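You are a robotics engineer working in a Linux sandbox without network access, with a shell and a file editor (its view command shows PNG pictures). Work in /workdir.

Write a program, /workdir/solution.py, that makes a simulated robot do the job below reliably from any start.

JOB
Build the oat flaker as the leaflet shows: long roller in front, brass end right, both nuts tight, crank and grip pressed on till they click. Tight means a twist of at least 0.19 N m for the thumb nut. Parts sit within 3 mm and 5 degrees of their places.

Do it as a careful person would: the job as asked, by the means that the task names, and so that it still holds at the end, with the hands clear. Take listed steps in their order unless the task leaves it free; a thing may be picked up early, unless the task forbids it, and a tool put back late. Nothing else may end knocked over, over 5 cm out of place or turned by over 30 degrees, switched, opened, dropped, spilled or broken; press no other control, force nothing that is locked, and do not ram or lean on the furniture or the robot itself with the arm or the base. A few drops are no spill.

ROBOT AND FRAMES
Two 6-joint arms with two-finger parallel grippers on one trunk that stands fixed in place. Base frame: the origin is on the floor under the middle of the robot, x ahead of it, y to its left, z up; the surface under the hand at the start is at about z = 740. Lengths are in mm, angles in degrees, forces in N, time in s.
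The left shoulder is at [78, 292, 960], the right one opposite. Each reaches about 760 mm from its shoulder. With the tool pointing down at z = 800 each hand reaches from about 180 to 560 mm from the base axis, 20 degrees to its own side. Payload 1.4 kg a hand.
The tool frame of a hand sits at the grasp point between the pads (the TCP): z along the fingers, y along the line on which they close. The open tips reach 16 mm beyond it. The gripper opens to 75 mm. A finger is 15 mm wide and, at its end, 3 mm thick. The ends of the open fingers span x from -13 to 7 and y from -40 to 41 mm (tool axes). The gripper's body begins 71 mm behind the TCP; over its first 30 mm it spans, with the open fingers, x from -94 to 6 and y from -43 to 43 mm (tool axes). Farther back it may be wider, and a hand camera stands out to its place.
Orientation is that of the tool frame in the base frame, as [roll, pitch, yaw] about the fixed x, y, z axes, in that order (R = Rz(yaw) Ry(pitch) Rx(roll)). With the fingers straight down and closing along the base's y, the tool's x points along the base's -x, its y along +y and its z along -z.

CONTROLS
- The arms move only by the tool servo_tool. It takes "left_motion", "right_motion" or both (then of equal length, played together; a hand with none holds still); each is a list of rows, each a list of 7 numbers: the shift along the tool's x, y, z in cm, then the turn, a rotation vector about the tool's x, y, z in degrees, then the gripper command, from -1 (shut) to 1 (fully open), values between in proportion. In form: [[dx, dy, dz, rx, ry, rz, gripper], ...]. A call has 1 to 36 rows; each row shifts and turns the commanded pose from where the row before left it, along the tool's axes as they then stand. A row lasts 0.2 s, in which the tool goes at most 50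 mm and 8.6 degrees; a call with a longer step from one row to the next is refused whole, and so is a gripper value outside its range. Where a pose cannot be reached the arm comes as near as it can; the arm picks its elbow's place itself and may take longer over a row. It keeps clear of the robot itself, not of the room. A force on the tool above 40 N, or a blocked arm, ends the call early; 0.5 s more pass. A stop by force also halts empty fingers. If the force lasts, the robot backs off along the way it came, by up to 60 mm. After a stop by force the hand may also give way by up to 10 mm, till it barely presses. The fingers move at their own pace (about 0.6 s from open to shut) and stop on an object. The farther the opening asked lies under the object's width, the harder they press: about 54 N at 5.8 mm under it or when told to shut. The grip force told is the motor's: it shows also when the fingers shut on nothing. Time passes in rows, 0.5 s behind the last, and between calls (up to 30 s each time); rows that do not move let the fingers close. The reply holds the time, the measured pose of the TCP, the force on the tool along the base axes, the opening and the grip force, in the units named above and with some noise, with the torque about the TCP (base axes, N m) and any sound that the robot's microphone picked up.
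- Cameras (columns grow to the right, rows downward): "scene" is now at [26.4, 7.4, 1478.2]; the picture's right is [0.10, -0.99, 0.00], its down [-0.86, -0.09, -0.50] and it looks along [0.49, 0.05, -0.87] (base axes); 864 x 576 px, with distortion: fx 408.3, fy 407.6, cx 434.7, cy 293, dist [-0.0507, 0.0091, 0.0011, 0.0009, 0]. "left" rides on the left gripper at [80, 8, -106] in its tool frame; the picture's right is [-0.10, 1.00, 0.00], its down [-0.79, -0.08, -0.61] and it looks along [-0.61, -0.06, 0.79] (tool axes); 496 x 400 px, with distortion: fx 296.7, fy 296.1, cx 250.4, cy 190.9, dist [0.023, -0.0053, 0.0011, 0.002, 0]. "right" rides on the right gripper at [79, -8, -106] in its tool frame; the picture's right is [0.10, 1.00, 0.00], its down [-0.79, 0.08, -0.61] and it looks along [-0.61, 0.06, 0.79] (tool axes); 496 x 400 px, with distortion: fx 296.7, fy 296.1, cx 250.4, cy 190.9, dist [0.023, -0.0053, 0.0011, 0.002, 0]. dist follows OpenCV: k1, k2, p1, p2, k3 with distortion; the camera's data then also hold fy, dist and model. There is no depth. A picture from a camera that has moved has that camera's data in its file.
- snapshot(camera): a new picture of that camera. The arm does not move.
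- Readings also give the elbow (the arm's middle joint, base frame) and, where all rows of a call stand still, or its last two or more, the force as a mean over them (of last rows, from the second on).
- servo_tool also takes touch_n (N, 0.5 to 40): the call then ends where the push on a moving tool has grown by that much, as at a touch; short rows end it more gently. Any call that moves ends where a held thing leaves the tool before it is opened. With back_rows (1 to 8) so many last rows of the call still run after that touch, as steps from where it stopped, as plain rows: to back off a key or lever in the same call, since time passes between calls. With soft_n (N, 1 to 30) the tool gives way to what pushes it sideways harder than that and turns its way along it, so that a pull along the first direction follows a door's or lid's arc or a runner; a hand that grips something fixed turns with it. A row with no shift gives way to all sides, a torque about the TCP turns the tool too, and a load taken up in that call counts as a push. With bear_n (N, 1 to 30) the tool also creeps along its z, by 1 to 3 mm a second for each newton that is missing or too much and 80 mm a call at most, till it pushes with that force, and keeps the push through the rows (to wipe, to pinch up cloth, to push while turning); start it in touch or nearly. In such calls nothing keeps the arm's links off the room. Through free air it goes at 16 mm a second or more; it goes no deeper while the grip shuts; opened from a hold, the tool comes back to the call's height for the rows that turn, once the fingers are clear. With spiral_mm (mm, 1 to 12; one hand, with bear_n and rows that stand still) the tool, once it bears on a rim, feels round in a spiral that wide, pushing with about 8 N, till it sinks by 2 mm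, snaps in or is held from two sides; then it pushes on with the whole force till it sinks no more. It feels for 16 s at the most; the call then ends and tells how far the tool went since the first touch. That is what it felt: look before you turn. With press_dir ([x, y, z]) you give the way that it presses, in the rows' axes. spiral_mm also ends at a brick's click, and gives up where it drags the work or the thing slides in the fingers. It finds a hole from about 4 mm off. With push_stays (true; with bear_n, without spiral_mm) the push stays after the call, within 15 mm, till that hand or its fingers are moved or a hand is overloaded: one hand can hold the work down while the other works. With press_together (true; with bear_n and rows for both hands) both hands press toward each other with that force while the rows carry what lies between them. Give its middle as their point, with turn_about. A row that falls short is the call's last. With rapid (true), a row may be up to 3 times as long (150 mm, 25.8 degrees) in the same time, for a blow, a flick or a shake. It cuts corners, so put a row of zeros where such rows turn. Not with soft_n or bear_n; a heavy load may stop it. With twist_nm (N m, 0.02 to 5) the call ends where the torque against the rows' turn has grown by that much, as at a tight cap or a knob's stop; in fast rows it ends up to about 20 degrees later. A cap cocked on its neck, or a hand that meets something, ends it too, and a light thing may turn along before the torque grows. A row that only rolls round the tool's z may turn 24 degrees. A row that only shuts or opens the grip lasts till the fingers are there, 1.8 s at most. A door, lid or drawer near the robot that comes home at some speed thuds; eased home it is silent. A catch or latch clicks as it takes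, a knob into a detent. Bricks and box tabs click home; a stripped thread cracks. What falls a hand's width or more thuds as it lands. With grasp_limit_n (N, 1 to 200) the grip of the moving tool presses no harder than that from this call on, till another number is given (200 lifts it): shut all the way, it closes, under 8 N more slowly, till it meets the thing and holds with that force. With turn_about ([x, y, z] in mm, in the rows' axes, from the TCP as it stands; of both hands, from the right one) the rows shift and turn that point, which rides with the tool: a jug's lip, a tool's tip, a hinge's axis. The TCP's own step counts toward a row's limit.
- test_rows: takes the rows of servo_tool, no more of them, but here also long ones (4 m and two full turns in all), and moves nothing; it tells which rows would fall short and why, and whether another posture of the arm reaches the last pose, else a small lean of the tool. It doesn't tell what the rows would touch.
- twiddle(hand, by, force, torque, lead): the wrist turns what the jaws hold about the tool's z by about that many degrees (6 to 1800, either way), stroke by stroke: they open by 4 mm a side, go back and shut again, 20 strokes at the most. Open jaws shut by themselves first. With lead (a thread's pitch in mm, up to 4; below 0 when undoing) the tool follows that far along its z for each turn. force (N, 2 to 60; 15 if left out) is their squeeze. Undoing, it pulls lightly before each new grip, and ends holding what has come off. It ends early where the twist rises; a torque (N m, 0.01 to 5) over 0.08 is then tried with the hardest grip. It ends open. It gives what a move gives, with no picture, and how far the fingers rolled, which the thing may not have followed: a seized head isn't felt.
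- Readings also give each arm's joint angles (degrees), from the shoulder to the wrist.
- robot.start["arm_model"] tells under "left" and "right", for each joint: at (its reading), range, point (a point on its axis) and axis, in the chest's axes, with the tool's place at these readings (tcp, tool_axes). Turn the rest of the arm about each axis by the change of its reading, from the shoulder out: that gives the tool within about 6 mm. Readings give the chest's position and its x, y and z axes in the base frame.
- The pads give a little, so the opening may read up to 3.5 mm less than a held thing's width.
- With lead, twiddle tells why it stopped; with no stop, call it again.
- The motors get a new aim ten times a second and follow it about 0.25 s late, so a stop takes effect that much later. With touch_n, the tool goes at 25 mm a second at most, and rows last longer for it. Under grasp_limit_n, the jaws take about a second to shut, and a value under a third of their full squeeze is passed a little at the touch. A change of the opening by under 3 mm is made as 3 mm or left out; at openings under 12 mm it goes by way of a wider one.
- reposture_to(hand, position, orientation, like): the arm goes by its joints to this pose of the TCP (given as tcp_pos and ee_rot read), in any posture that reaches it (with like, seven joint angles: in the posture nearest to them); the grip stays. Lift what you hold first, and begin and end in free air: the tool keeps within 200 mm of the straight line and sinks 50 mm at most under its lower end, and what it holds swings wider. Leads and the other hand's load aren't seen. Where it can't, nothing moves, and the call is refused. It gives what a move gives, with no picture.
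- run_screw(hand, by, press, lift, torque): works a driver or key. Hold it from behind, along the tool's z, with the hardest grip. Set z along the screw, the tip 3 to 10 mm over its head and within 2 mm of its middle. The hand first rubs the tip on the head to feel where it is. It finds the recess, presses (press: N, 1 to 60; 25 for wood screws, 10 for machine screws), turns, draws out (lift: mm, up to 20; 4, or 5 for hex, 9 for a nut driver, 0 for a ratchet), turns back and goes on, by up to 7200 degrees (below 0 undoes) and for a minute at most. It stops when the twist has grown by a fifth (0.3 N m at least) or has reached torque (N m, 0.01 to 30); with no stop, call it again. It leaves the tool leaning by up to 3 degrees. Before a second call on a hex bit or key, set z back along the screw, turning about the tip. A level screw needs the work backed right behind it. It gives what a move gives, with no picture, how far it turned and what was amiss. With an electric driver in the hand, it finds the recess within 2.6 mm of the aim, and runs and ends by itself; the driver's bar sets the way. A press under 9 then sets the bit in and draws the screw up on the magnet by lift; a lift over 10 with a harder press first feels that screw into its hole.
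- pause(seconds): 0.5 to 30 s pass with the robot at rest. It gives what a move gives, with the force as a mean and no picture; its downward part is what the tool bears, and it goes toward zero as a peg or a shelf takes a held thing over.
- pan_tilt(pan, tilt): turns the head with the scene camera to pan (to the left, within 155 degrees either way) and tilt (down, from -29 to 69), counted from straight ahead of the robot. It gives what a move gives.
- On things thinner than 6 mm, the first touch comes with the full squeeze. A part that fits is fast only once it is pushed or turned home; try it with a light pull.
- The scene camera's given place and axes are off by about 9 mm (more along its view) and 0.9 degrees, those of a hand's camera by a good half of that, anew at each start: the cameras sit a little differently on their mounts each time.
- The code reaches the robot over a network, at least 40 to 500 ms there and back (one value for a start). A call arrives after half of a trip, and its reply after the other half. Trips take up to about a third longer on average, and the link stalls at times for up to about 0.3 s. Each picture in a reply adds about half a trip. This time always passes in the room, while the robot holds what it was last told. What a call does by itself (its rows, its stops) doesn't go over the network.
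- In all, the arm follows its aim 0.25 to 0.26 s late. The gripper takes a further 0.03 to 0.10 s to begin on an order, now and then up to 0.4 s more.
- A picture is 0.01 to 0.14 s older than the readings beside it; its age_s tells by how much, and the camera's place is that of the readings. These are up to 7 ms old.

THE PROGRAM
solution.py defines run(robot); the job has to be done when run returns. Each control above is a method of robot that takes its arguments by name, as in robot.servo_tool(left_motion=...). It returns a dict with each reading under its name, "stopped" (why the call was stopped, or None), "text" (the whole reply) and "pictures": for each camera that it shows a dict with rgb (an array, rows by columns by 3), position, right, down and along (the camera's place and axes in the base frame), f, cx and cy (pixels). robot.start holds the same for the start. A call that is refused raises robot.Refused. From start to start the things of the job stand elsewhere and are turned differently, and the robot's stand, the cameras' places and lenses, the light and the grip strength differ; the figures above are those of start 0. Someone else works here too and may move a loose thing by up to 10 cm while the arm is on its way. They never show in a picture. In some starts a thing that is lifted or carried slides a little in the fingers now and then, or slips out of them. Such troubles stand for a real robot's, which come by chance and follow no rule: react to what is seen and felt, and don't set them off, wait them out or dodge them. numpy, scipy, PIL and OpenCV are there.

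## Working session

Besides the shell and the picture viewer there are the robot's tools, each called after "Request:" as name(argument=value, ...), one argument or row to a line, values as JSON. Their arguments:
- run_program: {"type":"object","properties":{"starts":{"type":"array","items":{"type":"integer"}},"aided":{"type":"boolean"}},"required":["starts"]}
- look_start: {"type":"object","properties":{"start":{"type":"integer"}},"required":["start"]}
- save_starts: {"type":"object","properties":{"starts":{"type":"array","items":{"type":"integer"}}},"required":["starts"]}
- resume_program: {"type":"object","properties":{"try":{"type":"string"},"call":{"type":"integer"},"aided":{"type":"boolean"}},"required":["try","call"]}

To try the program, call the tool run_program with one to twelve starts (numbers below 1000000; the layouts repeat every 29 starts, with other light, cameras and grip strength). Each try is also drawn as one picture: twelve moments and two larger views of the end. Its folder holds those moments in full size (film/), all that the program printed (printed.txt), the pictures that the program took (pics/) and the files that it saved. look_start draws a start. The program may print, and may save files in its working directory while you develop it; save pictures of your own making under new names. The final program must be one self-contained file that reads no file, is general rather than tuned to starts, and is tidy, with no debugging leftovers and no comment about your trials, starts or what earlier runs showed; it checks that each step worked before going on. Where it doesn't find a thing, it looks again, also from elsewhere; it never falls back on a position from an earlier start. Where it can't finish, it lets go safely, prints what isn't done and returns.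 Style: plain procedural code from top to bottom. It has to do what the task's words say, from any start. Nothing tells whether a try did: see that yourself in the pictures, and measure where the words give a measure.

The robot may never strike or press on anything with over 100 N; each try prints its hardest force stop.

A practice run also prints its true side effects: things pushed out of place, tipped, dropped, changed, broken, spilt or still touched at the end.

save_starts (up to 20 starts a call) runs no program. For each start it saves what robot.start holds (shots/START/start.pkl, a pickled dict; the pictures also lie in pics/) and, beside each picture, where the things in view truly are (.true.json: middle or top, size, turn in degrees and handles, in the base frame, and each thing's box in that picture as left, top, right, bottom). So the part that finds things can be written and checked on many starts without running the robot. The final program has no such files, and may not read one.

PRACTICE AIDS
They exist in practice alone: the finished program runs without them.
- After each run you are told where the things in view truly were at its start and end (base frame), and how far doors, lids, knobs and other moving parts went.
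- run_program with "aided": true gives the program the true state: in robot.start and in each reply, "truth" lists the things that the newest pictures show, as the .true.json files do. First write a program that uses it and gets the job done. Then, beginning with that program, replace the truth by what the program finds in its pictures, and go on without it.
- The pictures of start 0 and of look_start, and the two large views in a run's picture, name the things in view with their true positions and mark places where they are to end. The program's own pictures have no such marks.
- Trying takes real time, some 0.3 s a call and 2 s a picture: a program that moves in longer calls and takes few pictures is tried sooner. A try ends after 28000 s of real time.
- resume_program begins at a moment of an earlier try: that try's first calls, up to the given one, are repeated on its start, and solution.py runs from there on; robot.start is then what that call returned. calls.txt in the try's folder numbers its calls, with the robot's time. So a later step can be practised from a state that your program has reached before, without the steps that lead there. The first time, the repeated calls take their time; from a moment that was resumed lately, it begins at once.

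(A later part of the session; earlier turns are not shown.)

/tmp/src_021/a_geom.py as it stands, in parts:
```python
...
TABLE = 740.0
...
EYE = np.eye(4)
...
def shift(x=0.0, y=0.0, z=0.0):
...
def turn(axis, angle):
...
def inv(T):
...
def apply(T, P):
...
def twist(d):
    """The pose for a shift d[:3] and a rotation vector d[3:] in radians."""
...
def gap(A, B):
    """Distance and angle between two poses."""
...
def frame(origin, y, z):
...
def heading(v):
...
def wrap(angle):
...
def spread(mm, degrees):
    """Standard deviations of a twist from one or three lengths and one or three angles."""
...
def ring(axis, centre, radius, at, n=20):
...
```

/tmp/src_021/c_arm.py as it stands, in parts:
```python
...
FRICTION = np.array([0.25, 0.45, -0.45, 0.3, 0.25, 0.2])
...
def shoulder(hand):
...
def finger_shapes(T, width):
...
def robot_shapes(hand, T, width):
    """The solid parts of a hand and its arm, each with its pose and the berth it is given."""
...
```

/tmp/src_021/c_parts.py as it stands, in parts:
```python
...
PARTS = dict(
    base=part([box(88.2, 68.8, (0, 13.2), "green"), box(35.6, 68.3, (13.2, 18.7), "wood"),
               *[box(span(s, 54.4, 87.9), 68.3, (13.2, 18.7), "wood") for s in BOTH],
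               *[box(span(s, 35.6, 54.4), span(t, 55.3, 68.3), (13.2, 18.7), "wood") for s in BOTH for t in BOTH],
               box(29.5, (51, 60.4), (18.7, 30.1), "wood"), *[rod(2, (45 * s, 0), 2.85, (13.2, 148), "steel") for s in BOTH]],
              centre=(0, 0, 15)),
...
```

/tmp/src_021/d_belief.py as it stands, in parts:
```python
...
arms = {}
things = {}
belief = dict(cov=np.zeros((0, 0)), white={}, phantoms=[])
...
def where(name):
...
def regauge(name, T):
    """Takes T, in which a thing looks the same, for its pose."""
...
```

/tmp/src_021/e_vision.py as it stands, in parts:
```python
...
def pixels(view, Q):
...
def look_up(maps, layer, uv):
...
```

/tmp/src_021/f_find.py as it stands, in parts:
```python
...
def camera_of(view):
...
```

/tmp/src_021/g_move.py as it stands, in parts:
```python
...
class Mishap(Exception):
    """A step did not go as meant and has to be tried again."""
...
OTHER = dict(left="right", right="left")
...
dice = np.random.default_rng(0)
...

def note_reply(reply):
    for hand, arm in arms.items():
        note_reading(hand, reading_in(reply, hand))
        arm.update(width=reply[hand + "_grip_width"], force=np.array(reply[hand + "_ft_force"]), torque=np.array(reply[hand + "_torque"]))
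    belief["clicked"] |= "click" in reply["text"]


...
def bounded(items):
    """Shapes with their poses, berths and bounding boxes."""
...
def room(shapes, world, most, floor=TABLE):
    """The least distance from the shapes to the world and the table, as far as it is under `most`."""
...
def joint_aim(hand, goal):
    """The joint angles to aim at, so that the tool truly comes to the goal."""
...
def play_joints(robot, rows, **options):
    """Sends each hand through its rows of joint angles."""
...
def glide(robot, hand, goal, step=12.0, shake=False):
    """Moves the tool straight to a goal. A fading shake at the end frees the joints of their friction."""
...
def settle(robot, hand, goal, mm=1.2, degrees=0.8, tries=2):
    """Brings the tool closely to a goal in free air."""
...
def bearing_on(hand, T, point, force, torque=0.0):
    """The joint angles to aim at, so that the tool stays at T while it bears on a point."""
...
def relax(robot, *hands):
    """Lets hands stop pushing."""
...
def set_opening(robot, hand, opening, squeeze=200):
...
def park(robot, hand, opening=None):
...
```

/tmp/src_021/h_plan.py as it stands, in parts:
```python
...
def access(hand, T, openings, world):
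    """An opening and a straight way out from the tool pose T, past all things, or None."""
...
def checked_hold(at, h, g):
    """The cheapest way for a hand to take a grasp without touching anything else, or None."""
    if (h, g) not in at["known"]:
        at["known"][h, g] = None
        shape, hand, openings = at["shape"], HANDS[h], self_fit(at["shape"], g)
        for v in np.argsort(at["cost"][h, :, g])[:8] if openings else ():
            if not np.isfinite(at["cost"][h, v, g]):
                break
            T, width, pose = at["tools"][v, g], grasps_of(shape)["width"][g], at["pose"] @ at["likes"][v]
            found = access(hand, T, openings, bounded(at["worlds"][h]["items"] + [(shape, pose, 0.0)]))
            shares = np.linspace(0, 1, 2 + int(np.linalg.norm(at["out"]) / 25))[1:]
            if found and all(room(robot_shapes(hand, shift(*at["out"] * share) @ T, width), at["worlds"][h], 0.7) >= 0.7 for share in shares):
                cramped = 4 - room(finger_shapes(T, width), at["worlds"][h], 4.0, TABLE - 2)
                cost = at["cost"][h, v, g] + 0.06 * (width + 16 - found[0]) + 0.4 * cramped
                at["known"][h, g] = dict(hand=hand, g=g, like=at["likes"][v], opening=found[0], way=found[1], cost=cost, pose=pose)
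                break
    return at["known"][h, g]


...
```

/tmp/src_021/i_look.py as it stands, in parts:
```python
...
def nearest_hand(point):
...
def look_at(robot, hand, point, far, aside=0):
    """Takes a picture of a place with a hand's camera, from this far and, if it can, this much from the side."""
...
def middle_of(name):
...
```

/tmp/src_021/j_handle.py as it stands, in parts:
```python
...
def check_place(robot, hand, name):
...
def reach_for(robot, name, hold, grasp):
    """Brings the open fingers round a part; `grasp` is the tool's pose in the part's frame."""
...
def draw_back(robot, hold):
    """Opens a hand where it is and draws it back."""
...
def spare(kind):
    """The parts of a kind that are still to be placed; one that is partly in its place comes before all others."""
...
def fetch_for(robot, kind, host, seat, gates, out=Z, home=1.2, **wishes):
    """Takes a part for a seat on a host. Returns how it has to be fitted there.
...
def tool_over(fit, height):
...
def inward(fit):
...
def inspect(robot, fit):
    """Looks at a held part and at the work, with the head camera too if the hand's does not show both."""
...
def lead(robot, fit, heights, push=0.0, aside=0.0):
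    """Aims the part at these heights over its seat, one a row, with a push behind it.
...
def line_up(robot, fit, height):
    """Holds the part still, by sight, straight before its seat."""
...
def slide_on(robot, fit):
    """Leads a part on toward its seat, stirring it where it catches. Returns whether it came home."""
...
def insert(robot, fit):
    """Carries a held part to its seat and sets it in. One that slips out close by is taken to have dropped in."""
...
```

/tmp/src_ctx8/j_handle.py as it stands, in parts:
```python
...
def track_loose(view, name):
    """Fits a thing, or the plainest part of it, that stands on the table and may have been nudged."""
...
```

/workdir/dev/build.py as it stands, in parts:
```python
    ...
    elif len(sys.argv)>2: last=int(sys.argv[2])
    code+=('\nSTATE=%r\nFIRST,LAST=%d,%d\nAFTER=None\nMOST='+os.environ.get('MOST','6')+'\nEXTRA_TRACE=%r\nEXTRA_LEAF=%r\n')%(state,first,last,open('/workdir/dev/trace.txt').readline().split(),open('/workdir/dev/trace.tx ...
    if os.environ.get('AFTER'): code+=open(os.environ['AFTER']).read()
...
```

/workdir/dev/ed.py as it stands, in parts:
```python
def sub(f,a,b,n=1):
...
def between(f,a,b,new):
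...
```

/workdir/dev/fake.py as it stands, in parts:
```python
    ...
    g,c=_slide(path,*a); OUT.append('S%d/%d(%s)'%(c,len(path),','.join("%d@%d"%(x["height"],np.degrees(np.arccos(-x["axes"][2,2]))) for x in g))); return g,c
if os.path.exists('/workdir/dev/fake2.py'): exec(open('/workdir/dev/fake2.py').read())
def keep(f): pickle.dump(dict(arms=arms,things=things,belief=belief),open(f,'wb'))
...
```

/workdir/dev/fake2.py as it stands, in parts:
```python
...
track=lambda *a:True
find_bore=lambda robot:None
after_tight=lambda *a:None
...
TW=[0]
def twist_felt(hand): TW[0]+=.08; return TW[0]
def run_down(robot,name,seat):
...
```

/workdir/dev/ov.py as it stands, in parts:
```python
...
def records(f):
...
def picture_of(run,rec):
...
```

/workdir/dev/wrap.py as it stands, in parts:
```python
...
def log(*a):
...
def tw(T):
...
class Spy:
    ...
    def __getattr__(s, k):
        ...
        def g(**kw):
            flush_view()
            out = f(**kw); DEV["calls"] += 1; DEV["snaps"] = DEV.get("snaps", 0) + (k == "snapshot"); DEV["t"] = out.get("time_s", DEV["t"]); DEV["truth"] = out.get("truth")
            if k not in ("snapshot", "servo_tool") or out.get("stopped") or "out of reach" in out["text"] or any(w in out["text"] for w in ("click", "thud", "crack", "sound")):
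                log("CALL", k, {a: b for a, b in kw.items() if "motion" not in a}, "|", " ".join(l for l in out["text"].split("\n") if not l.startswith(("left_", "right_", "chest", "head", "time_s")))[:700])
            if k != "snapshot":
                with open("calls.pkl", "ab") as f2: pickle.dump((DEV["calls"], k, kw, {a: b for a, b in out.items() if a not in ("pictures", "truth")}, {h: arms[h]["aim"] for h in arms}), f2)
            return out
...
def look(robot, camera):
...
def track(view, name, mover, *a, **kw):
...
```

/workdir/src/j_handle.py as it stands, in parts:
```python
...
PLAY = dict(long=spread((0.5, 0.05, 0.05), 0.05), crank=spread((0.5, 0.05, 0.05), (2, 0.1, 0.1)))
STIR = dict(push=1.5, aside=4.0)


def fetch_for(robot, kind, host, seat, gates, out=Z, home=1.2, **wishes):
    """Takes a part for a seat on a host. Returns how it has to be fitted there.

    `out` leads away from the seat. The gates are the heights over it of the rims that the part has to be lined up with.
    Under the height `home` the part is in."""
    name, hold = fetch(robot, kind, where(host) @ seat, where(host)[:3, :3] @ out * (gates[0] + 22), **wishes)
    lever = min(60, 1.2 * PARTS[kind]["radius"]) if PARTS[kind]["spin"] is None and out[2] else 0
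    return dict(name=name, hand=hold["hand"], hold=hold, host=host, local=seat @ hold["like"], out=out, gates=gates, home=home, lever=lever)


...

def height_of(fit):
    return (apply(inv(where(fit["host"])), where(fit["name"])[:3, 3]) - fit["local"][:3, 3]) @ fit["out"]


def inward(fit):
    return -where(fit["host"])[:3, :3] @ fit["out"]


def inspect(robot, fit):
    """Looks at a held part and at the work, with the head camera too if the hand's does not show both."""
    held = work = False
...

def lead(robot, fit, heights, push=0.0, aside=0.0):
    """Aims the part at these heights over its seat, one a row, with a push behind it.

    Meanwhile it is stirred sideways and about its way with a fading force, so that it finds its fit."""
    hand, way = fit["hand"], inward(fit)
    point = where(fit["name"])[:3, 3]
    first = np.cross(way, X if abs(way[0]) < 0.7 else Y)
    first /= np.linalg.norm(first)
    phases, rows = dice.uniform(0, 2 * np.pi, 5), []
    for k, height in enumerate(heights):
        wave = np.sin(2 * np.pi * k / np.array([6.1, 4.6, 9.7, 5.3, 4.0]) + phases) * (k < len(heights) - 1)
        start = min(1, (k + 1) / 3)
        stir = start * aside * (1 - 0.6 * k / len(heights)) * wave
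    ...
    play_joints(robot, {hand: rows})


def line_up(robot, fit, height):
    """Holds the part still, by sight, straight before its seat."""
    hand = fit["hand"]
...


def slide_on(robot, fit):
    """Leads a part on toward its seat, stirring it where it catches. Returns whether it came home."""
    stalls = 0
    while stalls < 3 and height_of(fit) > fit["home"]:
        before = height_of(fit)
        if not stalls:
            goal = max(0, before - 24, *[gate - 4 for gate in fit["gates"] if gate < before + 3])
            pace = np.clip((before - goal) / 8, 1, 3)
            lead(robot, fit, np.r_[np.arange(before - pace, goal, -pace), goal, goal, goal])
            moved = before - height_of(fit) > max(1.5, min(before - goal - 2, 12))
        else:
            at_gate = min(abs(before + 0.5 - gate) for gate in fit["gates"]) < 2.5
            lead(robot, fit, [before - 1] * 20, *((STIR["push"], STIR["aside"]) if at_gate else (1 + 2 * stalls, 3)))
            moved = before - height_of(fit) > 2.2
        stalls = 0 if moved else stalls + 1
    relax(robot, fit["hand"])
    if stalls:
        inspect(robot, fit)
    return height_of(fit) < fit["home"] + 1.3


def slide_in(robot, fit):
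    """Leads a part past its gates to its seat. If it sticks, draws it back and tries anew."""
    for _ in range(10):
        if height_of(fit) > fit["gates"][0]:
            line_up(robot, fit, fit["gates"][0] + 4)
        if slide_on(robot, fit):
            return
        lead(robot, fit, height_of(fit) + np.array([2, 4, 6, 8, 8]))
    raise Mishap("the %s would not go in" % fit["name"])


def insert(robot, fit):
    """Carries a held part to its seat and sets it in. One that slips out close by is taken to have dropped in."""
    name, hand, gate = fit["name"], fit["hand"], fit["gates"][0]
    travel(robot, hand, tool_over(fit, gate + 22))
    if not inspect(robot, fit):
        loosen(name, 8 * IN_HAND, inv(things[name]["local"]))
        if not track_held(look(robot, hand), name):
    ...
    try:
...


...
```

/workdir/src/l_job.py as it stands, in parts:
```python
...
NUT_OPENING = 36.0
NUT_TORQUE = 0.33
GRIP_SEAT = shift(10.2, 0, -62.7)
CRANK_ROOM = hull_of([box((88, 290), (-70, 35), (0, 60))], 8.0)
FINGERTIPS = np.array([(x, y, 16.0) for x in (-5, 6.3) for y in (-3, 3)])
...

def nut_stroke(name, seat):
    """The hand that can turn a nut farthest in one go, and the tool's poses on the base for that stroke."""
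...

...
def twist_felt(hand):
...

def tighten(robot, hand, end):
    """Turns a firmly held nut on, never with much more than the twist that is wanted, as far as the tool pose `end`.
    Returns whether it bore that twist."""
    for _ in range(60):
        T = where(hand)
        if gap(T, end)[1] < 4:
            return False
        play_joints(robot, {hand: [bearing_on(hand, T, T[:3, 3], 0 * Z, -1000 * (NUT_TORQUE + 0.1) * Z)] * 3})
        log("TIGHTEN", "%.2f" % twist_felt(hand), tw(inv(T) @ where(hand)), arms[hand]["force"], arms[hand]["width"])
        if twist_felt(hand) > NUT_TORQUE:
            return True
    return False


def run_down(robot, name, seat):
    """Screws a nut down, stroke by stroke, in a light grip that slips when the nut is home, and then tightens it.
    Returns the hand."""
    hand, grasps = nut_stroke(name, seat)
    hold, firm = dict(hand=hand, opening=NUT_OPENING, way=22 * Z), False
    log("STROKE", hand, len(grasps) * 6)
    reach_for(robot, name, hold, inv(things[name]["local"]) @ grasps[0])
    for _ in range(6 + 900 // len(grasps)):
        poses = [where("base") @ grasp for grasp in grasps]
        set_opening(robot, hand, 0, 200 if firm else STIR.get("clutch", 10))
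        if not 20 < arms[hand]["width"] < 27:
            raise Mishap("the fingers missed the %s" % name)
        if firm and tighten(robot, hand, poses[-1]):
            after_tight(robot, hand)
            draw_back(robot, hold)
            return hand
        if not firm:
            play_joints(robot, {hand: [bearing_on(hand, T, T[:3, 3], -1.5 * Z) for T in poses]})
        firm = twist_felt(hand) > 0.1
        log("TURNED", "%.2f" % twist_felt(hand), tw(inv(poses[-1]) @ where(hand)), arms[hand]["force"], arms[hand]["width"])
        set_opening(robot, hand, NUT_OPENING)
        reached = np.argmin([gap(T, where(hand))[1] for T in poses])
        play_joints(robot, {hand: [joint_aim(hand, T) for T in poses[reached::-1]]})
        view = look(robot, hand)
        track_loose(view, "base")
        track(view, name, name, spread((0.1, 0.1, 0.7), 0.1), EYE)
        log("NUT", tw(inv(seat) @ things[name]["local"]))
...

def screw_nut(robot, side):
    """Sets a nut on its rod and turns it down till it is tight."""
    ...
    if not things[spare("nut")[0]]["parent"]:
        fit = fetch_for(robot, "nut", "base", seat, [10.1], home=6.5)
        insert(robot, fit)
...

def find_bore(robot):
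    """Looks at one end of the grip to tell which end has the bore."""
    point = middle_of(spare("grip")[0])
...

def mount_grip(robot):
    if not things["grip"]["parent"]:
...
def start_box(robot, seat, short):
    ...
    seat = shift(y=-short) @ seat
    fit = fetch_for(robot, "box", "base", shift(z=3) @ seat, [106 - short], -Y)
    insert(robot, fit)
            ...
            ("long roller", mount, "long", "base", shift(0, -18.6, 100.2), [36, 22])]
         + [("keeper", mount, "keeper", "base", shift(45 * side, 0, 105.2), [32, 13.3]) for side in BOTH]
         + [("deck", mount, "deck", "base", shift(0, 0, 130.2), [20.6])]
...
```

```bash
cd /workdir
python3 - <<'E'
exec(open('/workdir/dev/ed.py').read())
sub('src/g_move.py','''def note_reply(reply):
''','''def note_sound(reply):
    belief["clicked"] |= any(word in str(reply.get("heard")) for word in ("snap", "click"))


def note_reply(reply):
''')
sub('src/g_move.py','''    belief["clicked"] |= "click" in reply["text"]
''','''    note_sound(reply)
''')
sub('src/i_look.py','''    belief["clicked"] |= "click" in reply["text"]
''','''    note_sound(reply)
''')
sub('dev/wrap.py','''any(w in out["text"] for w in ("click", "thud", "crack", "sound"))''','''out.get("heard")''')
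sub('dev/wrap.py','''if k not in ("snapshot", "servo_tool") or''','''if k not in ("snapshot", "servo_tool") or''')
# closed fingers must be clear, too
between('src/h_plan.py','''            found = access(hand, T, openings''','''    return at["known"][h, g]''','''            cramped = 4 - room(finger_shapes(T, width - 1), at["worlds"][h], 4.0, TABLE - 2)
            found = cramped < 2.5 and access(hand, T, openings, bounded(at["worlds"][h]["items"] + [(shape, pose, 0.0)]))
            shares = np.linspace(0, 1, 2 + int(np.linalg.norm(at["out"]) / 25))[1:]
            if found and all(room(robot_shapes(hand, shift(*at["out"] * share) @ T, width), at["worlds"][h], 0.7) >= 0.7 for share in shares):
                cost = at["cost"][h, v, g] + 0.06 * (width + 16 - found[0]) + 0.5 * cramped
                at["known"][h, g] = dict(hand=hand, g=g, like=at["likes"][v], opening=found[0], way=found[1], cost=cost, pose=pose)
                break
''')
sub('src/j_handle.py','STIR = dict(push=1.5, aside=4.0)\n','')
sub('src/j_handle.py','''    lever = min(60, 1.2 * PARTS[kind]["radius"]) if PARTS[kind]["spin"] is None and out[2] else 0
''','')
sub('src/j_handle.py',', home=home, lever=lever)',', home=home)')
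between('src/j_handle.py','def height_of(fit):','def inward(fit):','''def height_of(fit):
    return offset_of(fit) @ fit["out"]


def is_astray(fit):
    """Whether a part has gone beside its way."""
    return np.linalg.norm(np.cross(offset_of(fit), fit["out"])) > 5


''')
sub('src/j_handle.py','def height_of(fit):','''def offset_of(fit):
    return apply(inv(where(fit["host"])), where(fit["name"])[:3, 3]) - fit["local"][:3, 3]


def height_of(fit):''')
between('src/j_handle.py','def lead(robot, fit','def line_up(','''def lead(robot, fit, heights, push=0.0, aside=0.0, rock=0.0, swivel=0.0):
    """Aims the part at these heights over its seat, one a row, with a push behind it.

    So that it finds its fit, it is meanwhile stirred with a fading force, and rocked and swivelled by some degrees."""
    hand, way = fit["hand"], inward(fit)
    axes = frame(where(fit["name"])[:3, 3], np.cross(way, X if abs(way[0]) < 0.7 else Y), way)
    phases, rows = dice.uniform(0, 2 * np.pi, 7), []
    for k, height in enumerate(heights):
        wave = np.sin(2 * np.pi * k / np.array([6.1, 4.6, 8.3, 6.9, 9.7, 5.3, 4.0]) + phases) * (k < len(heights) - 1)
        start = min(1, (k + 1) / 3)
        stir = start * (1 - 0.5 * k / len(heights)) * wave[:5] * (aside, aside, rock, rock, swivel)
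        T = axes @ twist(spread(0, stir[2:])) @ inv(axes) @ tool_over(fit, height)
        force = axes[:3, :3] @ (*stir[:2], start * push)
        rows.append(bearing_on(hand, T, axes[:3, 3], force) + 1.3 * FRICTION * np.r_[wave[[5, 6, 6]], 0, 0, 0])
    play_joints(robot, {hand: rows})


''')
between('src/j_handle.py','def slide_on(robot, fit):','def insert(robot, fit):','''def slide_on(robot, fit):
    """Leads a part on toward its seat, stirring it where it catches. Returns whether it came so far that it can be let go."""
    stalls = 0
    while stalls < 3 and height_of(fit) > fit["home"] and not is_astray(fit):
        before = height_of(fit)
        if not stalls:
            goal = max(-2, before - 24, *[gate - 5 for gate in fit["gates"] if gate < before + 2])
            pace = np.clip((before - goal) / 9, 1, 3)
            lead(robot, fit, np.r_[np.arange(before - pace, goal, -pace), goal, goal, goal])
            stalls = int(before - height_of(fit) < max(1.5, min(before - goal - 3, 12)))
            continue
        if min(abs(before - gate) for gate in fit["gates"]) < 2.5:
            lead(robot, fit, [before - 1] * 20, 3.5, 1.2 + 0.6 * stalls, 0, 2)
        else:
            lead(robot, fit, [before - 1] * 16, 2 + 1.5 * stalls, 1.8, 1.2 * stalls, 1)
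        stalls = 0 if before - height_of(fit) > 2.2 else stalls + 1
    relax(robot, fit["hand"])
    if stalls:
        inspect(robot, fit)
    return height_of(fit) < max(fit["home"] + 1.3, fit["gates"][-1] - 6) and not is_astray(fit)


def slide_in(robot, fit):
    """Leads a part past its gates to its seat. If it sticks or goes astray, draws it back and tries anew."""
    hand, gate = fit["hand"], fit["gates"][0]
    for _ in range(8):
        if height_of(fit) > gate - 2.5:
            line_up(robot, fit, gate + 4)
        if slide_on(robot, fit):
            return
        if is_astray(fit):
            glide(robot, hand, shift(*inward(fit) * (height_of(fit) - gate - 9)) @ where(hand), 6)
        else:
            lead(robot, fit, height_of(fit) + np.array([2, 4, 6, 8, 8]))
    raise Mishap("the %s would not go in" % fit["name"])


''')
sub('src/l_job.py','[32, 13.3]','[31, 13.3]')
sub('src/l_job.py','[106 - short], -Y)','[106 - short, 7], -Y)')
sub('src/l_job.py','NUT_TORQUE = 0.33\n','NUT_TORQUE = 0.33\nNUT_CLUTCH = 15.0\n')
between('src/l_job.py','def tighten(','def screw_nut(','''def tighten(robot, hand, end):
    """Twists a firmly held nut ever harder, going no farther than the tool pose `end`. Returns whether it bore the twist that is wanted."""
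    felt = []
    for torque in range(650, 1400, 60):
        T = where(hand)
        play_joints(robot, {hand: [bearing_on(hand, T, T[:3, 3], 0 * Z, -torque * Z)] * 5})
        felt = felt[-2:] + [twist_felt(hand)]
        log("TIGHTEN", torque, "%.2f" % twist_felt(hand), tw(inv(T) @ where(hand)), arms[hand]["force"], arms[hand]["width"])
        if len(felt) == 3 and not NUT_TORQUE / 2 < np.mean(felt) < NUT_TORQUE or gap(where(hand), end)[1] < 10:
            break
    relax(robot, hand)
    return sum(felt) / 3 >= NUT_TORQUE


def run_down(robot, name, seat):
    """Screws a nut down, stroke by stroke, in a light grip that slips when the nut is home, and then tightens it.
    Returns the hand."""
    hand, grasps = nut_stroke(name, seat)
    hold, home = dict(hand=hand, opening=NUT_OPENING, way=22 * Z), False
    log("STROKE", hand, len(grasps) * 6)
    reach_for(robot, name, hold, inv(things[name]["local"]) @ grasps[0])
    for _ in range(10 + 900 // len(grasps)):
        poses = [where("base") @ grasp for grasp in grasps]
        set_opening(robot, hand, 0, 200 if home else NUT_CLUTCH)
        if not 20 < arms[hand]["width"] < 27:
            raise Mishap("the fingers missed the %s" % name)
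        if not home:
            play_joints(robot, {hand: [bearing_on(hand, T, T[:3, 3], -1.5 * Z) for T in poses]})
        elif tighten(robot, hand, poses[-1]):
            draw_back(robot, hold)
            return hand
        felt = twist_felt(hand)
        log("TURNED", "%.2f" % felt, tw(inv(poses[-1]) @ where(hand)), arms[hand]["force"], arms[hand]["width"])
        set_opening(robot, hand, NUT_OPENING)
        reached = np.argmin([gap(T, where(hand))[1] for T in poses])
        play_joints(robot, {hand: [joint_aim(hand, T) for T in poses[reached::-1]]})
        view = look(robot, hand)
        track_loose(view, "base")
        track(view, name, name, spread((0.1, 0.1, 0.7), 0.1), EYE)
        home = not home and (felt > 0.15 or things[name]["local"][2, 3] < seat[2, 3] - 0.3)
        log("NUT", tw(inv(seat) @ things[name]["local"]))
        settle(robot, hand, where("base") @ grasps[0], 1.5, 1.5)
    raise Mishap("the %s would not go tight" % name)


''')
between('src/l_job.py','def find_bore(robot):','def mount_grip(','')
sub('src/l_job.py','def nut_stroke(','''def find_bore(robot, name):
    """Looks at one end of a round part to tell which end has the bore."""
    shape, point = PARTS[things[name]["kind"]], middle_of(name)
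    hand, spin = nearest_hand(point), shape["spin"]
    axis, length = where(name)[:3, spin], shape["high"][spin]
    aside = (heading(axis) - heading(point - shoulder(hand)[:3, 3]) + 90) % 180 - 90
    park(robot, OTHER[hand])
    view = look_at(robot, hand, point, 190, np.clip(aside, -60, 60) * (abs(axis[2]) < 0.5))
    check_place(robot, hand, name)
    T = inv(camera_of(view)) @ where(name)
    end = length * (inv(T)[spin, 3] > length / 2)
    middle, rim = (look_up(view["tone"][None], 0, pixels(view, apply(T, ring(spin, (0, 0), radius, end))))[:, 0] for radius in (1.5, 7.5))
    log("BORE end", end, "contrast", np.median(rim) - np.median(middle), "eye", inv(T)[:3, 3])
    if (np.median(rim) - np.median(middle) > 0.2) == (end > 0):
        regauge(name, where(name) @ shift(*2 * shape["mid"]) @ turn(1, 180))


def nut_stroke(''')
sub('src/l_job.py','''        find_bore(robot)
''','''        find_bore(robot, spare("grip")[0])
''')
sub('src/l_job.py','''        fit = fetch_for(robot, "nut"''','''        for name in spare("nut"):
            if things[name]["fell"]:
                find_bore(robot, name)
        fit = fetch_for(robot, "nut"''')
sub('dev/fake2.py','find_bore=lambda robot:None','find_bore=lambda *a:None')
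sub('dev/fake2.py','TW[0]+=.08','TW[0]+=.2')
E
export OMP_NUM_THREADS=1 OPENBLAS_NUM_THREADS=1; cat > /tmp/t.py <<'E'
exec(open('/workdir/dev/ov.py').read().split("if __name__")[0])
print(PARTS['nut']['mid'],PARTS['grip']['mid'],PARTS['nut']['high'],PARTS['grip']['high'])
for run,cs in (('021_start26',range(700,1300)),('021_start24',range(930,1300)),('021_start14',range(600,900))):
  out=[]
  for r in records('/workdir/runs/%s/looks.pkl'%run):
    if r['call'] in cs and r['rides']!='scene':
        v=None
        for n,(k,T,p) in r['things'].items():
            if k=='nut' and 0<T[2,3]<260 and p is None:
                v=v or picture_of(run,r); eye=inv(T)[:3,3]; end=16*(eye[2]>8)
                uv=pixels(v,apply(T,(0,0,end)))
                if not(20<uv[0]<470 and 20<uv[1]<380): continue
                m,rim=(look_up(v["tone"][None],0,pixels(v,apply(T,ring(2,(0,0),rad,end))))[:,0] for rad in (1.5,7.5))
                out.append('%d:%s e%d a%d %.2f'%(r['call'],n[-1],end,np.degrees(np.arcsin(abs(eye[2]-end)/np.linalg.norm(eye))),np.median(rim)-np.median(m)))
  print(run,' | '.join(out))
E
python3 /tmp/t.py
```

```text
[0. 0. 8.] [23.5  0.   0. ] [12.25 12.25 16.  ] [47.  10.6 10.6]
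021_start26 714:1 e0 a19 0.00 | 716:1 e0 a24 -0.00 | 720:2 e16 a51 -0.23 | 880:1 e0 a23 -0.01 | 884:2 e16 a31 0.05 | 886:2 e16 a25 -0.08 | 1085:1 e0 a6 0.02 | 1087:1 e0 a8 0.01 | 1120:1 e16 a26 0.68 | 1122:1 e16 a42 1.18 | 1125:1 e16 a39 1.17 | 1154:1 e16 a29 0.88 | 1156:1 e16 a43 1.28 | 1158:1 e16 a39 1.61 | 1206:1 e16 a30 0.91 | 1208:1 e16 a29 1.54 | 1210:1 e16 a27 1.82 | 1249:1 e16 a29 1.17 | 1251:1 e16 a42 1.23 | 1253:1 e16 a39 1.56 | 1284:1 e16 a29 0.83
021_start24 942:2 e16 a49 -0.41 | 944:2 e16 a40 0.01 | 1206:1 e16 a35 0.00 | 1209:1 e16 a27 0.00 | 1246:1 e16 a26 0.01 | 1248:1 e16 a32 -0.03 | 1250:1 e16 a28 -0.07
021_start14 631:1 e16 a68 -0.09 | 633:1 e16 a62 -0.26 | 633:2 e16 a37 0.14 | 638:2 e16 a36 0.01 | 843:2 e16 a44 0.08 | 845:2 e16 a40 0.11
```

```bash
cd /workdir && export OMP_NUM_THREADS=1 OPENBLAS_NUM_THREADS=1; cat > /tmp/t.py <<'E'
exec(open('/workdir/dev/ov.py').read().split("if __name__")[0])
for run in sorted(glob.glob('/workdir/runs/02[01]_start*')):
  run=run.split('/')[-1]; out=[]
  for r in records('/workdir/runs/%s/looks.pkl'%run):
    if r['rides']!='scene' and 'grip' in r['things'] and 'snap' in r:
        k,T,p=r['things']['grip']
        if 0<T[2,3]<260 and abs((r['cam']@T)[2,0])<.5:
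            eye=inv(T)[:3,3]; end=47*(eye[0]>23); a=np.degrees(np.arcsin(abs(eye[0]-end)/np.linalg.norm(eye-(end,0,0))))
            uv=pixels(r['lens'],apply(T,(end,0,0)))
            if not(20<uv[0]<470 and 20<uv[1]<380) or a<20 or 0<eye[0]<47: continue
            v=picture_of(run,r)
            m,rim=(look_up(v["tone"][None],0,pixels(v,apply(T,ring(0,(0,0),rad,end))))[:,0] for rad in (1.5,7.5))
            out.append('%d:%s e%d a%d %.2f'%(r['call'],(p or '-')[0],end,a,np.median(rim)-np.median(m)))
  if out: print(run,' | '.join(out[:9]))
E
python3 /tmp/t.py
```

```text
020_start12 730:r e47 a72 -0.02 | 733:r e47 a71 -0.04 | 735:r e47 a70 -0.02 | 737:r e47 a70 -0.09 | 739:r e47 a69 -0.06 | 745:c e47 a77 -0.00 | 755:c e47 a31 0.04 | 756:c e47 a30 0.03 | 768:c e47 a31 0.03
020_start20 35:- e47 a20 0.57 | 38:- e47 a24 0.56 | 43:l e47 a28 0.60 | 45:l e47 a28 0.69 | 50:- e47 a21 0.56 | 61:- e0 a21 0.09 | 67:- e0 a22 0.07 | 89:- e0 a29 0.05 | 92:- e0 a32 -0.01
020_start22 21:- e0 a24 0.68 | 26:r e0 a28 0.81 | 28:r e0 a29 0.70 | 34:- e0 a22 0.65 | 509:- e0 a23 0.58
021_start14 1172:r e47 a81 -0.07 | 1175:r e47 a81 -0.08 | 1177:r e47 a81 -0.12 | 1193:c e47 a42 -0.02 | 1196:c e47 a40 0.06 | 1218:c e47 a42 -0.09 | 1230:c e47 a44 -0.01 | 1233:c e47 a41 0.06 | 1254:c e47 a44 -0.00
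021_start15 1586:r e47 a79 -0.07 | 1589:r e47 a79 -0.08 | 1591:r e47 a79 -0.05 | 1608:c e47 a55 -0.00 | 1611:c e47 a53 0.08 | 1632:c e47 a54 0.13 | 1645:c e47 a56 -0.02 | 1648:c e47 a53 0.01 | 1670:c e47 a56 -0.01
021_start17 54:- e0 a33 -0.03 | 57:- e0 a36 -0.05 | 62:r e0 a40 -0.09 | 64:r e0 a40 -0.05 | 70:- e0 a32 -0.03
021_start18 2182:r e47 a84 -0.14 | 2185:r e47 a84 -0.15 | 2187:r e47 a84 -0.15 | 2239:c e47 a53 -0.01 | 2242:c e47 a51 0.04 | 2264:c e47 a53 0.03 | 2276:c e47 a54 0.00 | 2279:c e47 a51 0.02 | 2301:c e47 a53 -0.02
021_start19 12:- e0 a35 -0.04 | 14:- e0 a48 -0.08 | 251:- e0 a52 0.24 | 301:- e0 a54 0.14 | 304:- e0 a53 0.18 | 306:- e0 a53 0.16 | 316:- e0 a52 0.22 | 325:- e0 a53 0.17 | 336:- e0 a53 0.18
021_start24 12:- e47 a21 0.13 | 21:- e0 a30 0.79 | 26:- e0 a30 0.77 | 36:- e47 a34 -0.01 | 39:- e47 a37 -0.06 | 45:r e47 a41 -0.01 | 47:r e47 a40 -0.02 | 52:- e47 a35 -0.03 | 1618:- e47 a34 -0.02
021_start25 1553:r e47 a80 -0.18 | 1556:r e47 a80 -0.18 | 1558:r e47 a80 -0.15 | 1560:r e47 a80 -0.16 | 1577:c e47 a56 -0.02 | 1580:c e47 a53 -0.02 | 1601:c e47 a56 0.01 | 1613:c e47 a57 -0.00 | 1616:c e47 a54 0.02
021_start26 12:- e0 a24 0.39 | 36:- e47 a34 -0.09 | 39:- e47 a36 -0.04 | 44:l e47 a40 -0.03 | 46:l e47 a40 -0.08 | 51:- e47 a33 -0.01 | 186:- e47 a25 0.04 | 192:- e47 a24 0.04 | 1437:- e47 a33 -0.04
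021_start27 1352:l e47 a78 -0.10 | 1357:- e47 a70 -0.01 | 1360:- e0 a36 0.22 | 1363:- e0 a39 0.26 | 1369:r e0 a44 0.62 | 1371:r e0 a44 0.73 | 1375:r e0 a45 0.62 | 1378:r e0 a45 0.60 | 1381:r e0 a45 0.57
021_start28 18:- e0 a20 0.03 | 21:- e0 a22 0.02 | 25:l e0 a26 -0.03 | 27:l e0 a26 0.13 | 606:- e0 a27 0.06 | 635:- e0 a28 0.13 | 673:- e0 a27 0.09 | 705:- e0 a27 0.17 | 1516:- e0 a31 -0.03
```

```bash
cd /workdir && ls && ls src dev runs | head -150 && wc -l src/*.py
```

```text
dev
pics
runs
shots
solution.py
src
start0
tr.py
dev:
a5.py
after_21.py
after_g.py
after_k.py
after_survey.py
all.sh
base.py
basefit.py
basefit2.py
best.py
build.py
cl.py
clr.py
crop.py
dims.py
ds.py
e1.py
e2.py
e3.py
e4.py
e5.py
ed.py
ehead.py
fake.py
fake2.py
fing.py
fing2.py
geo.py
kin.py
kin2.py
lay.py
lens.py
lg.sh
lib0.py
models.py
mont.py
nuts.py
off.py
ov.py
par.pkl
pm.py
pm2.py
rc.py
seat.py
seq.py
states
t.py
t1.py
t2.py
t3.py
top.py
trace.txt
undef.py
wrap.py

runs:
003_start18
004_start10
005_start10
006_start1
006_start11
006_start24
007_start18
008_start0
008_start2
008_start9
009_start0
009_start24
010_start0
011_start0
011_start2
012_start0
013_start1
013_start10
013_start11
013_start12
013_start13
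013_start3
013_start4
013_start5
013_start6
013_start7
013_start8
013_start9
014_start0
015_start0
016_start0
017_start0
018_start0
019_start0
020_start0
020_start1
020_start12
020_start20
020_start22
020_start23
020_start6
020_start9
021_start14
021_start15
021_start16
021_start17
021_start18
021_start19
021_start21
021_start24
021_start25
021_start26
021_start27
021_start28

src:
a_geom.py
b_model.py
c_arm.py
c_parts.py
d_belief.py
e_vision.py
f_find.py
g_move.py
h_plan.py
i_look.py
j_handle.py
k_base.py
l_job.py
   164 src/a_geom.py
    49 src/b_model.py
    75 src/c_arm.py
   113 src/c_parts.py
   158 src/d_belief.py
   220 src/e_vision.py
   267 src/f_find.py
   249 src/g_move.py
   192 src/h_plan.py
   143 src/i_look.py
   379 src/j_handle.py
   126 src/k_base.py
   312 src/l_job.py
  2447 total
```

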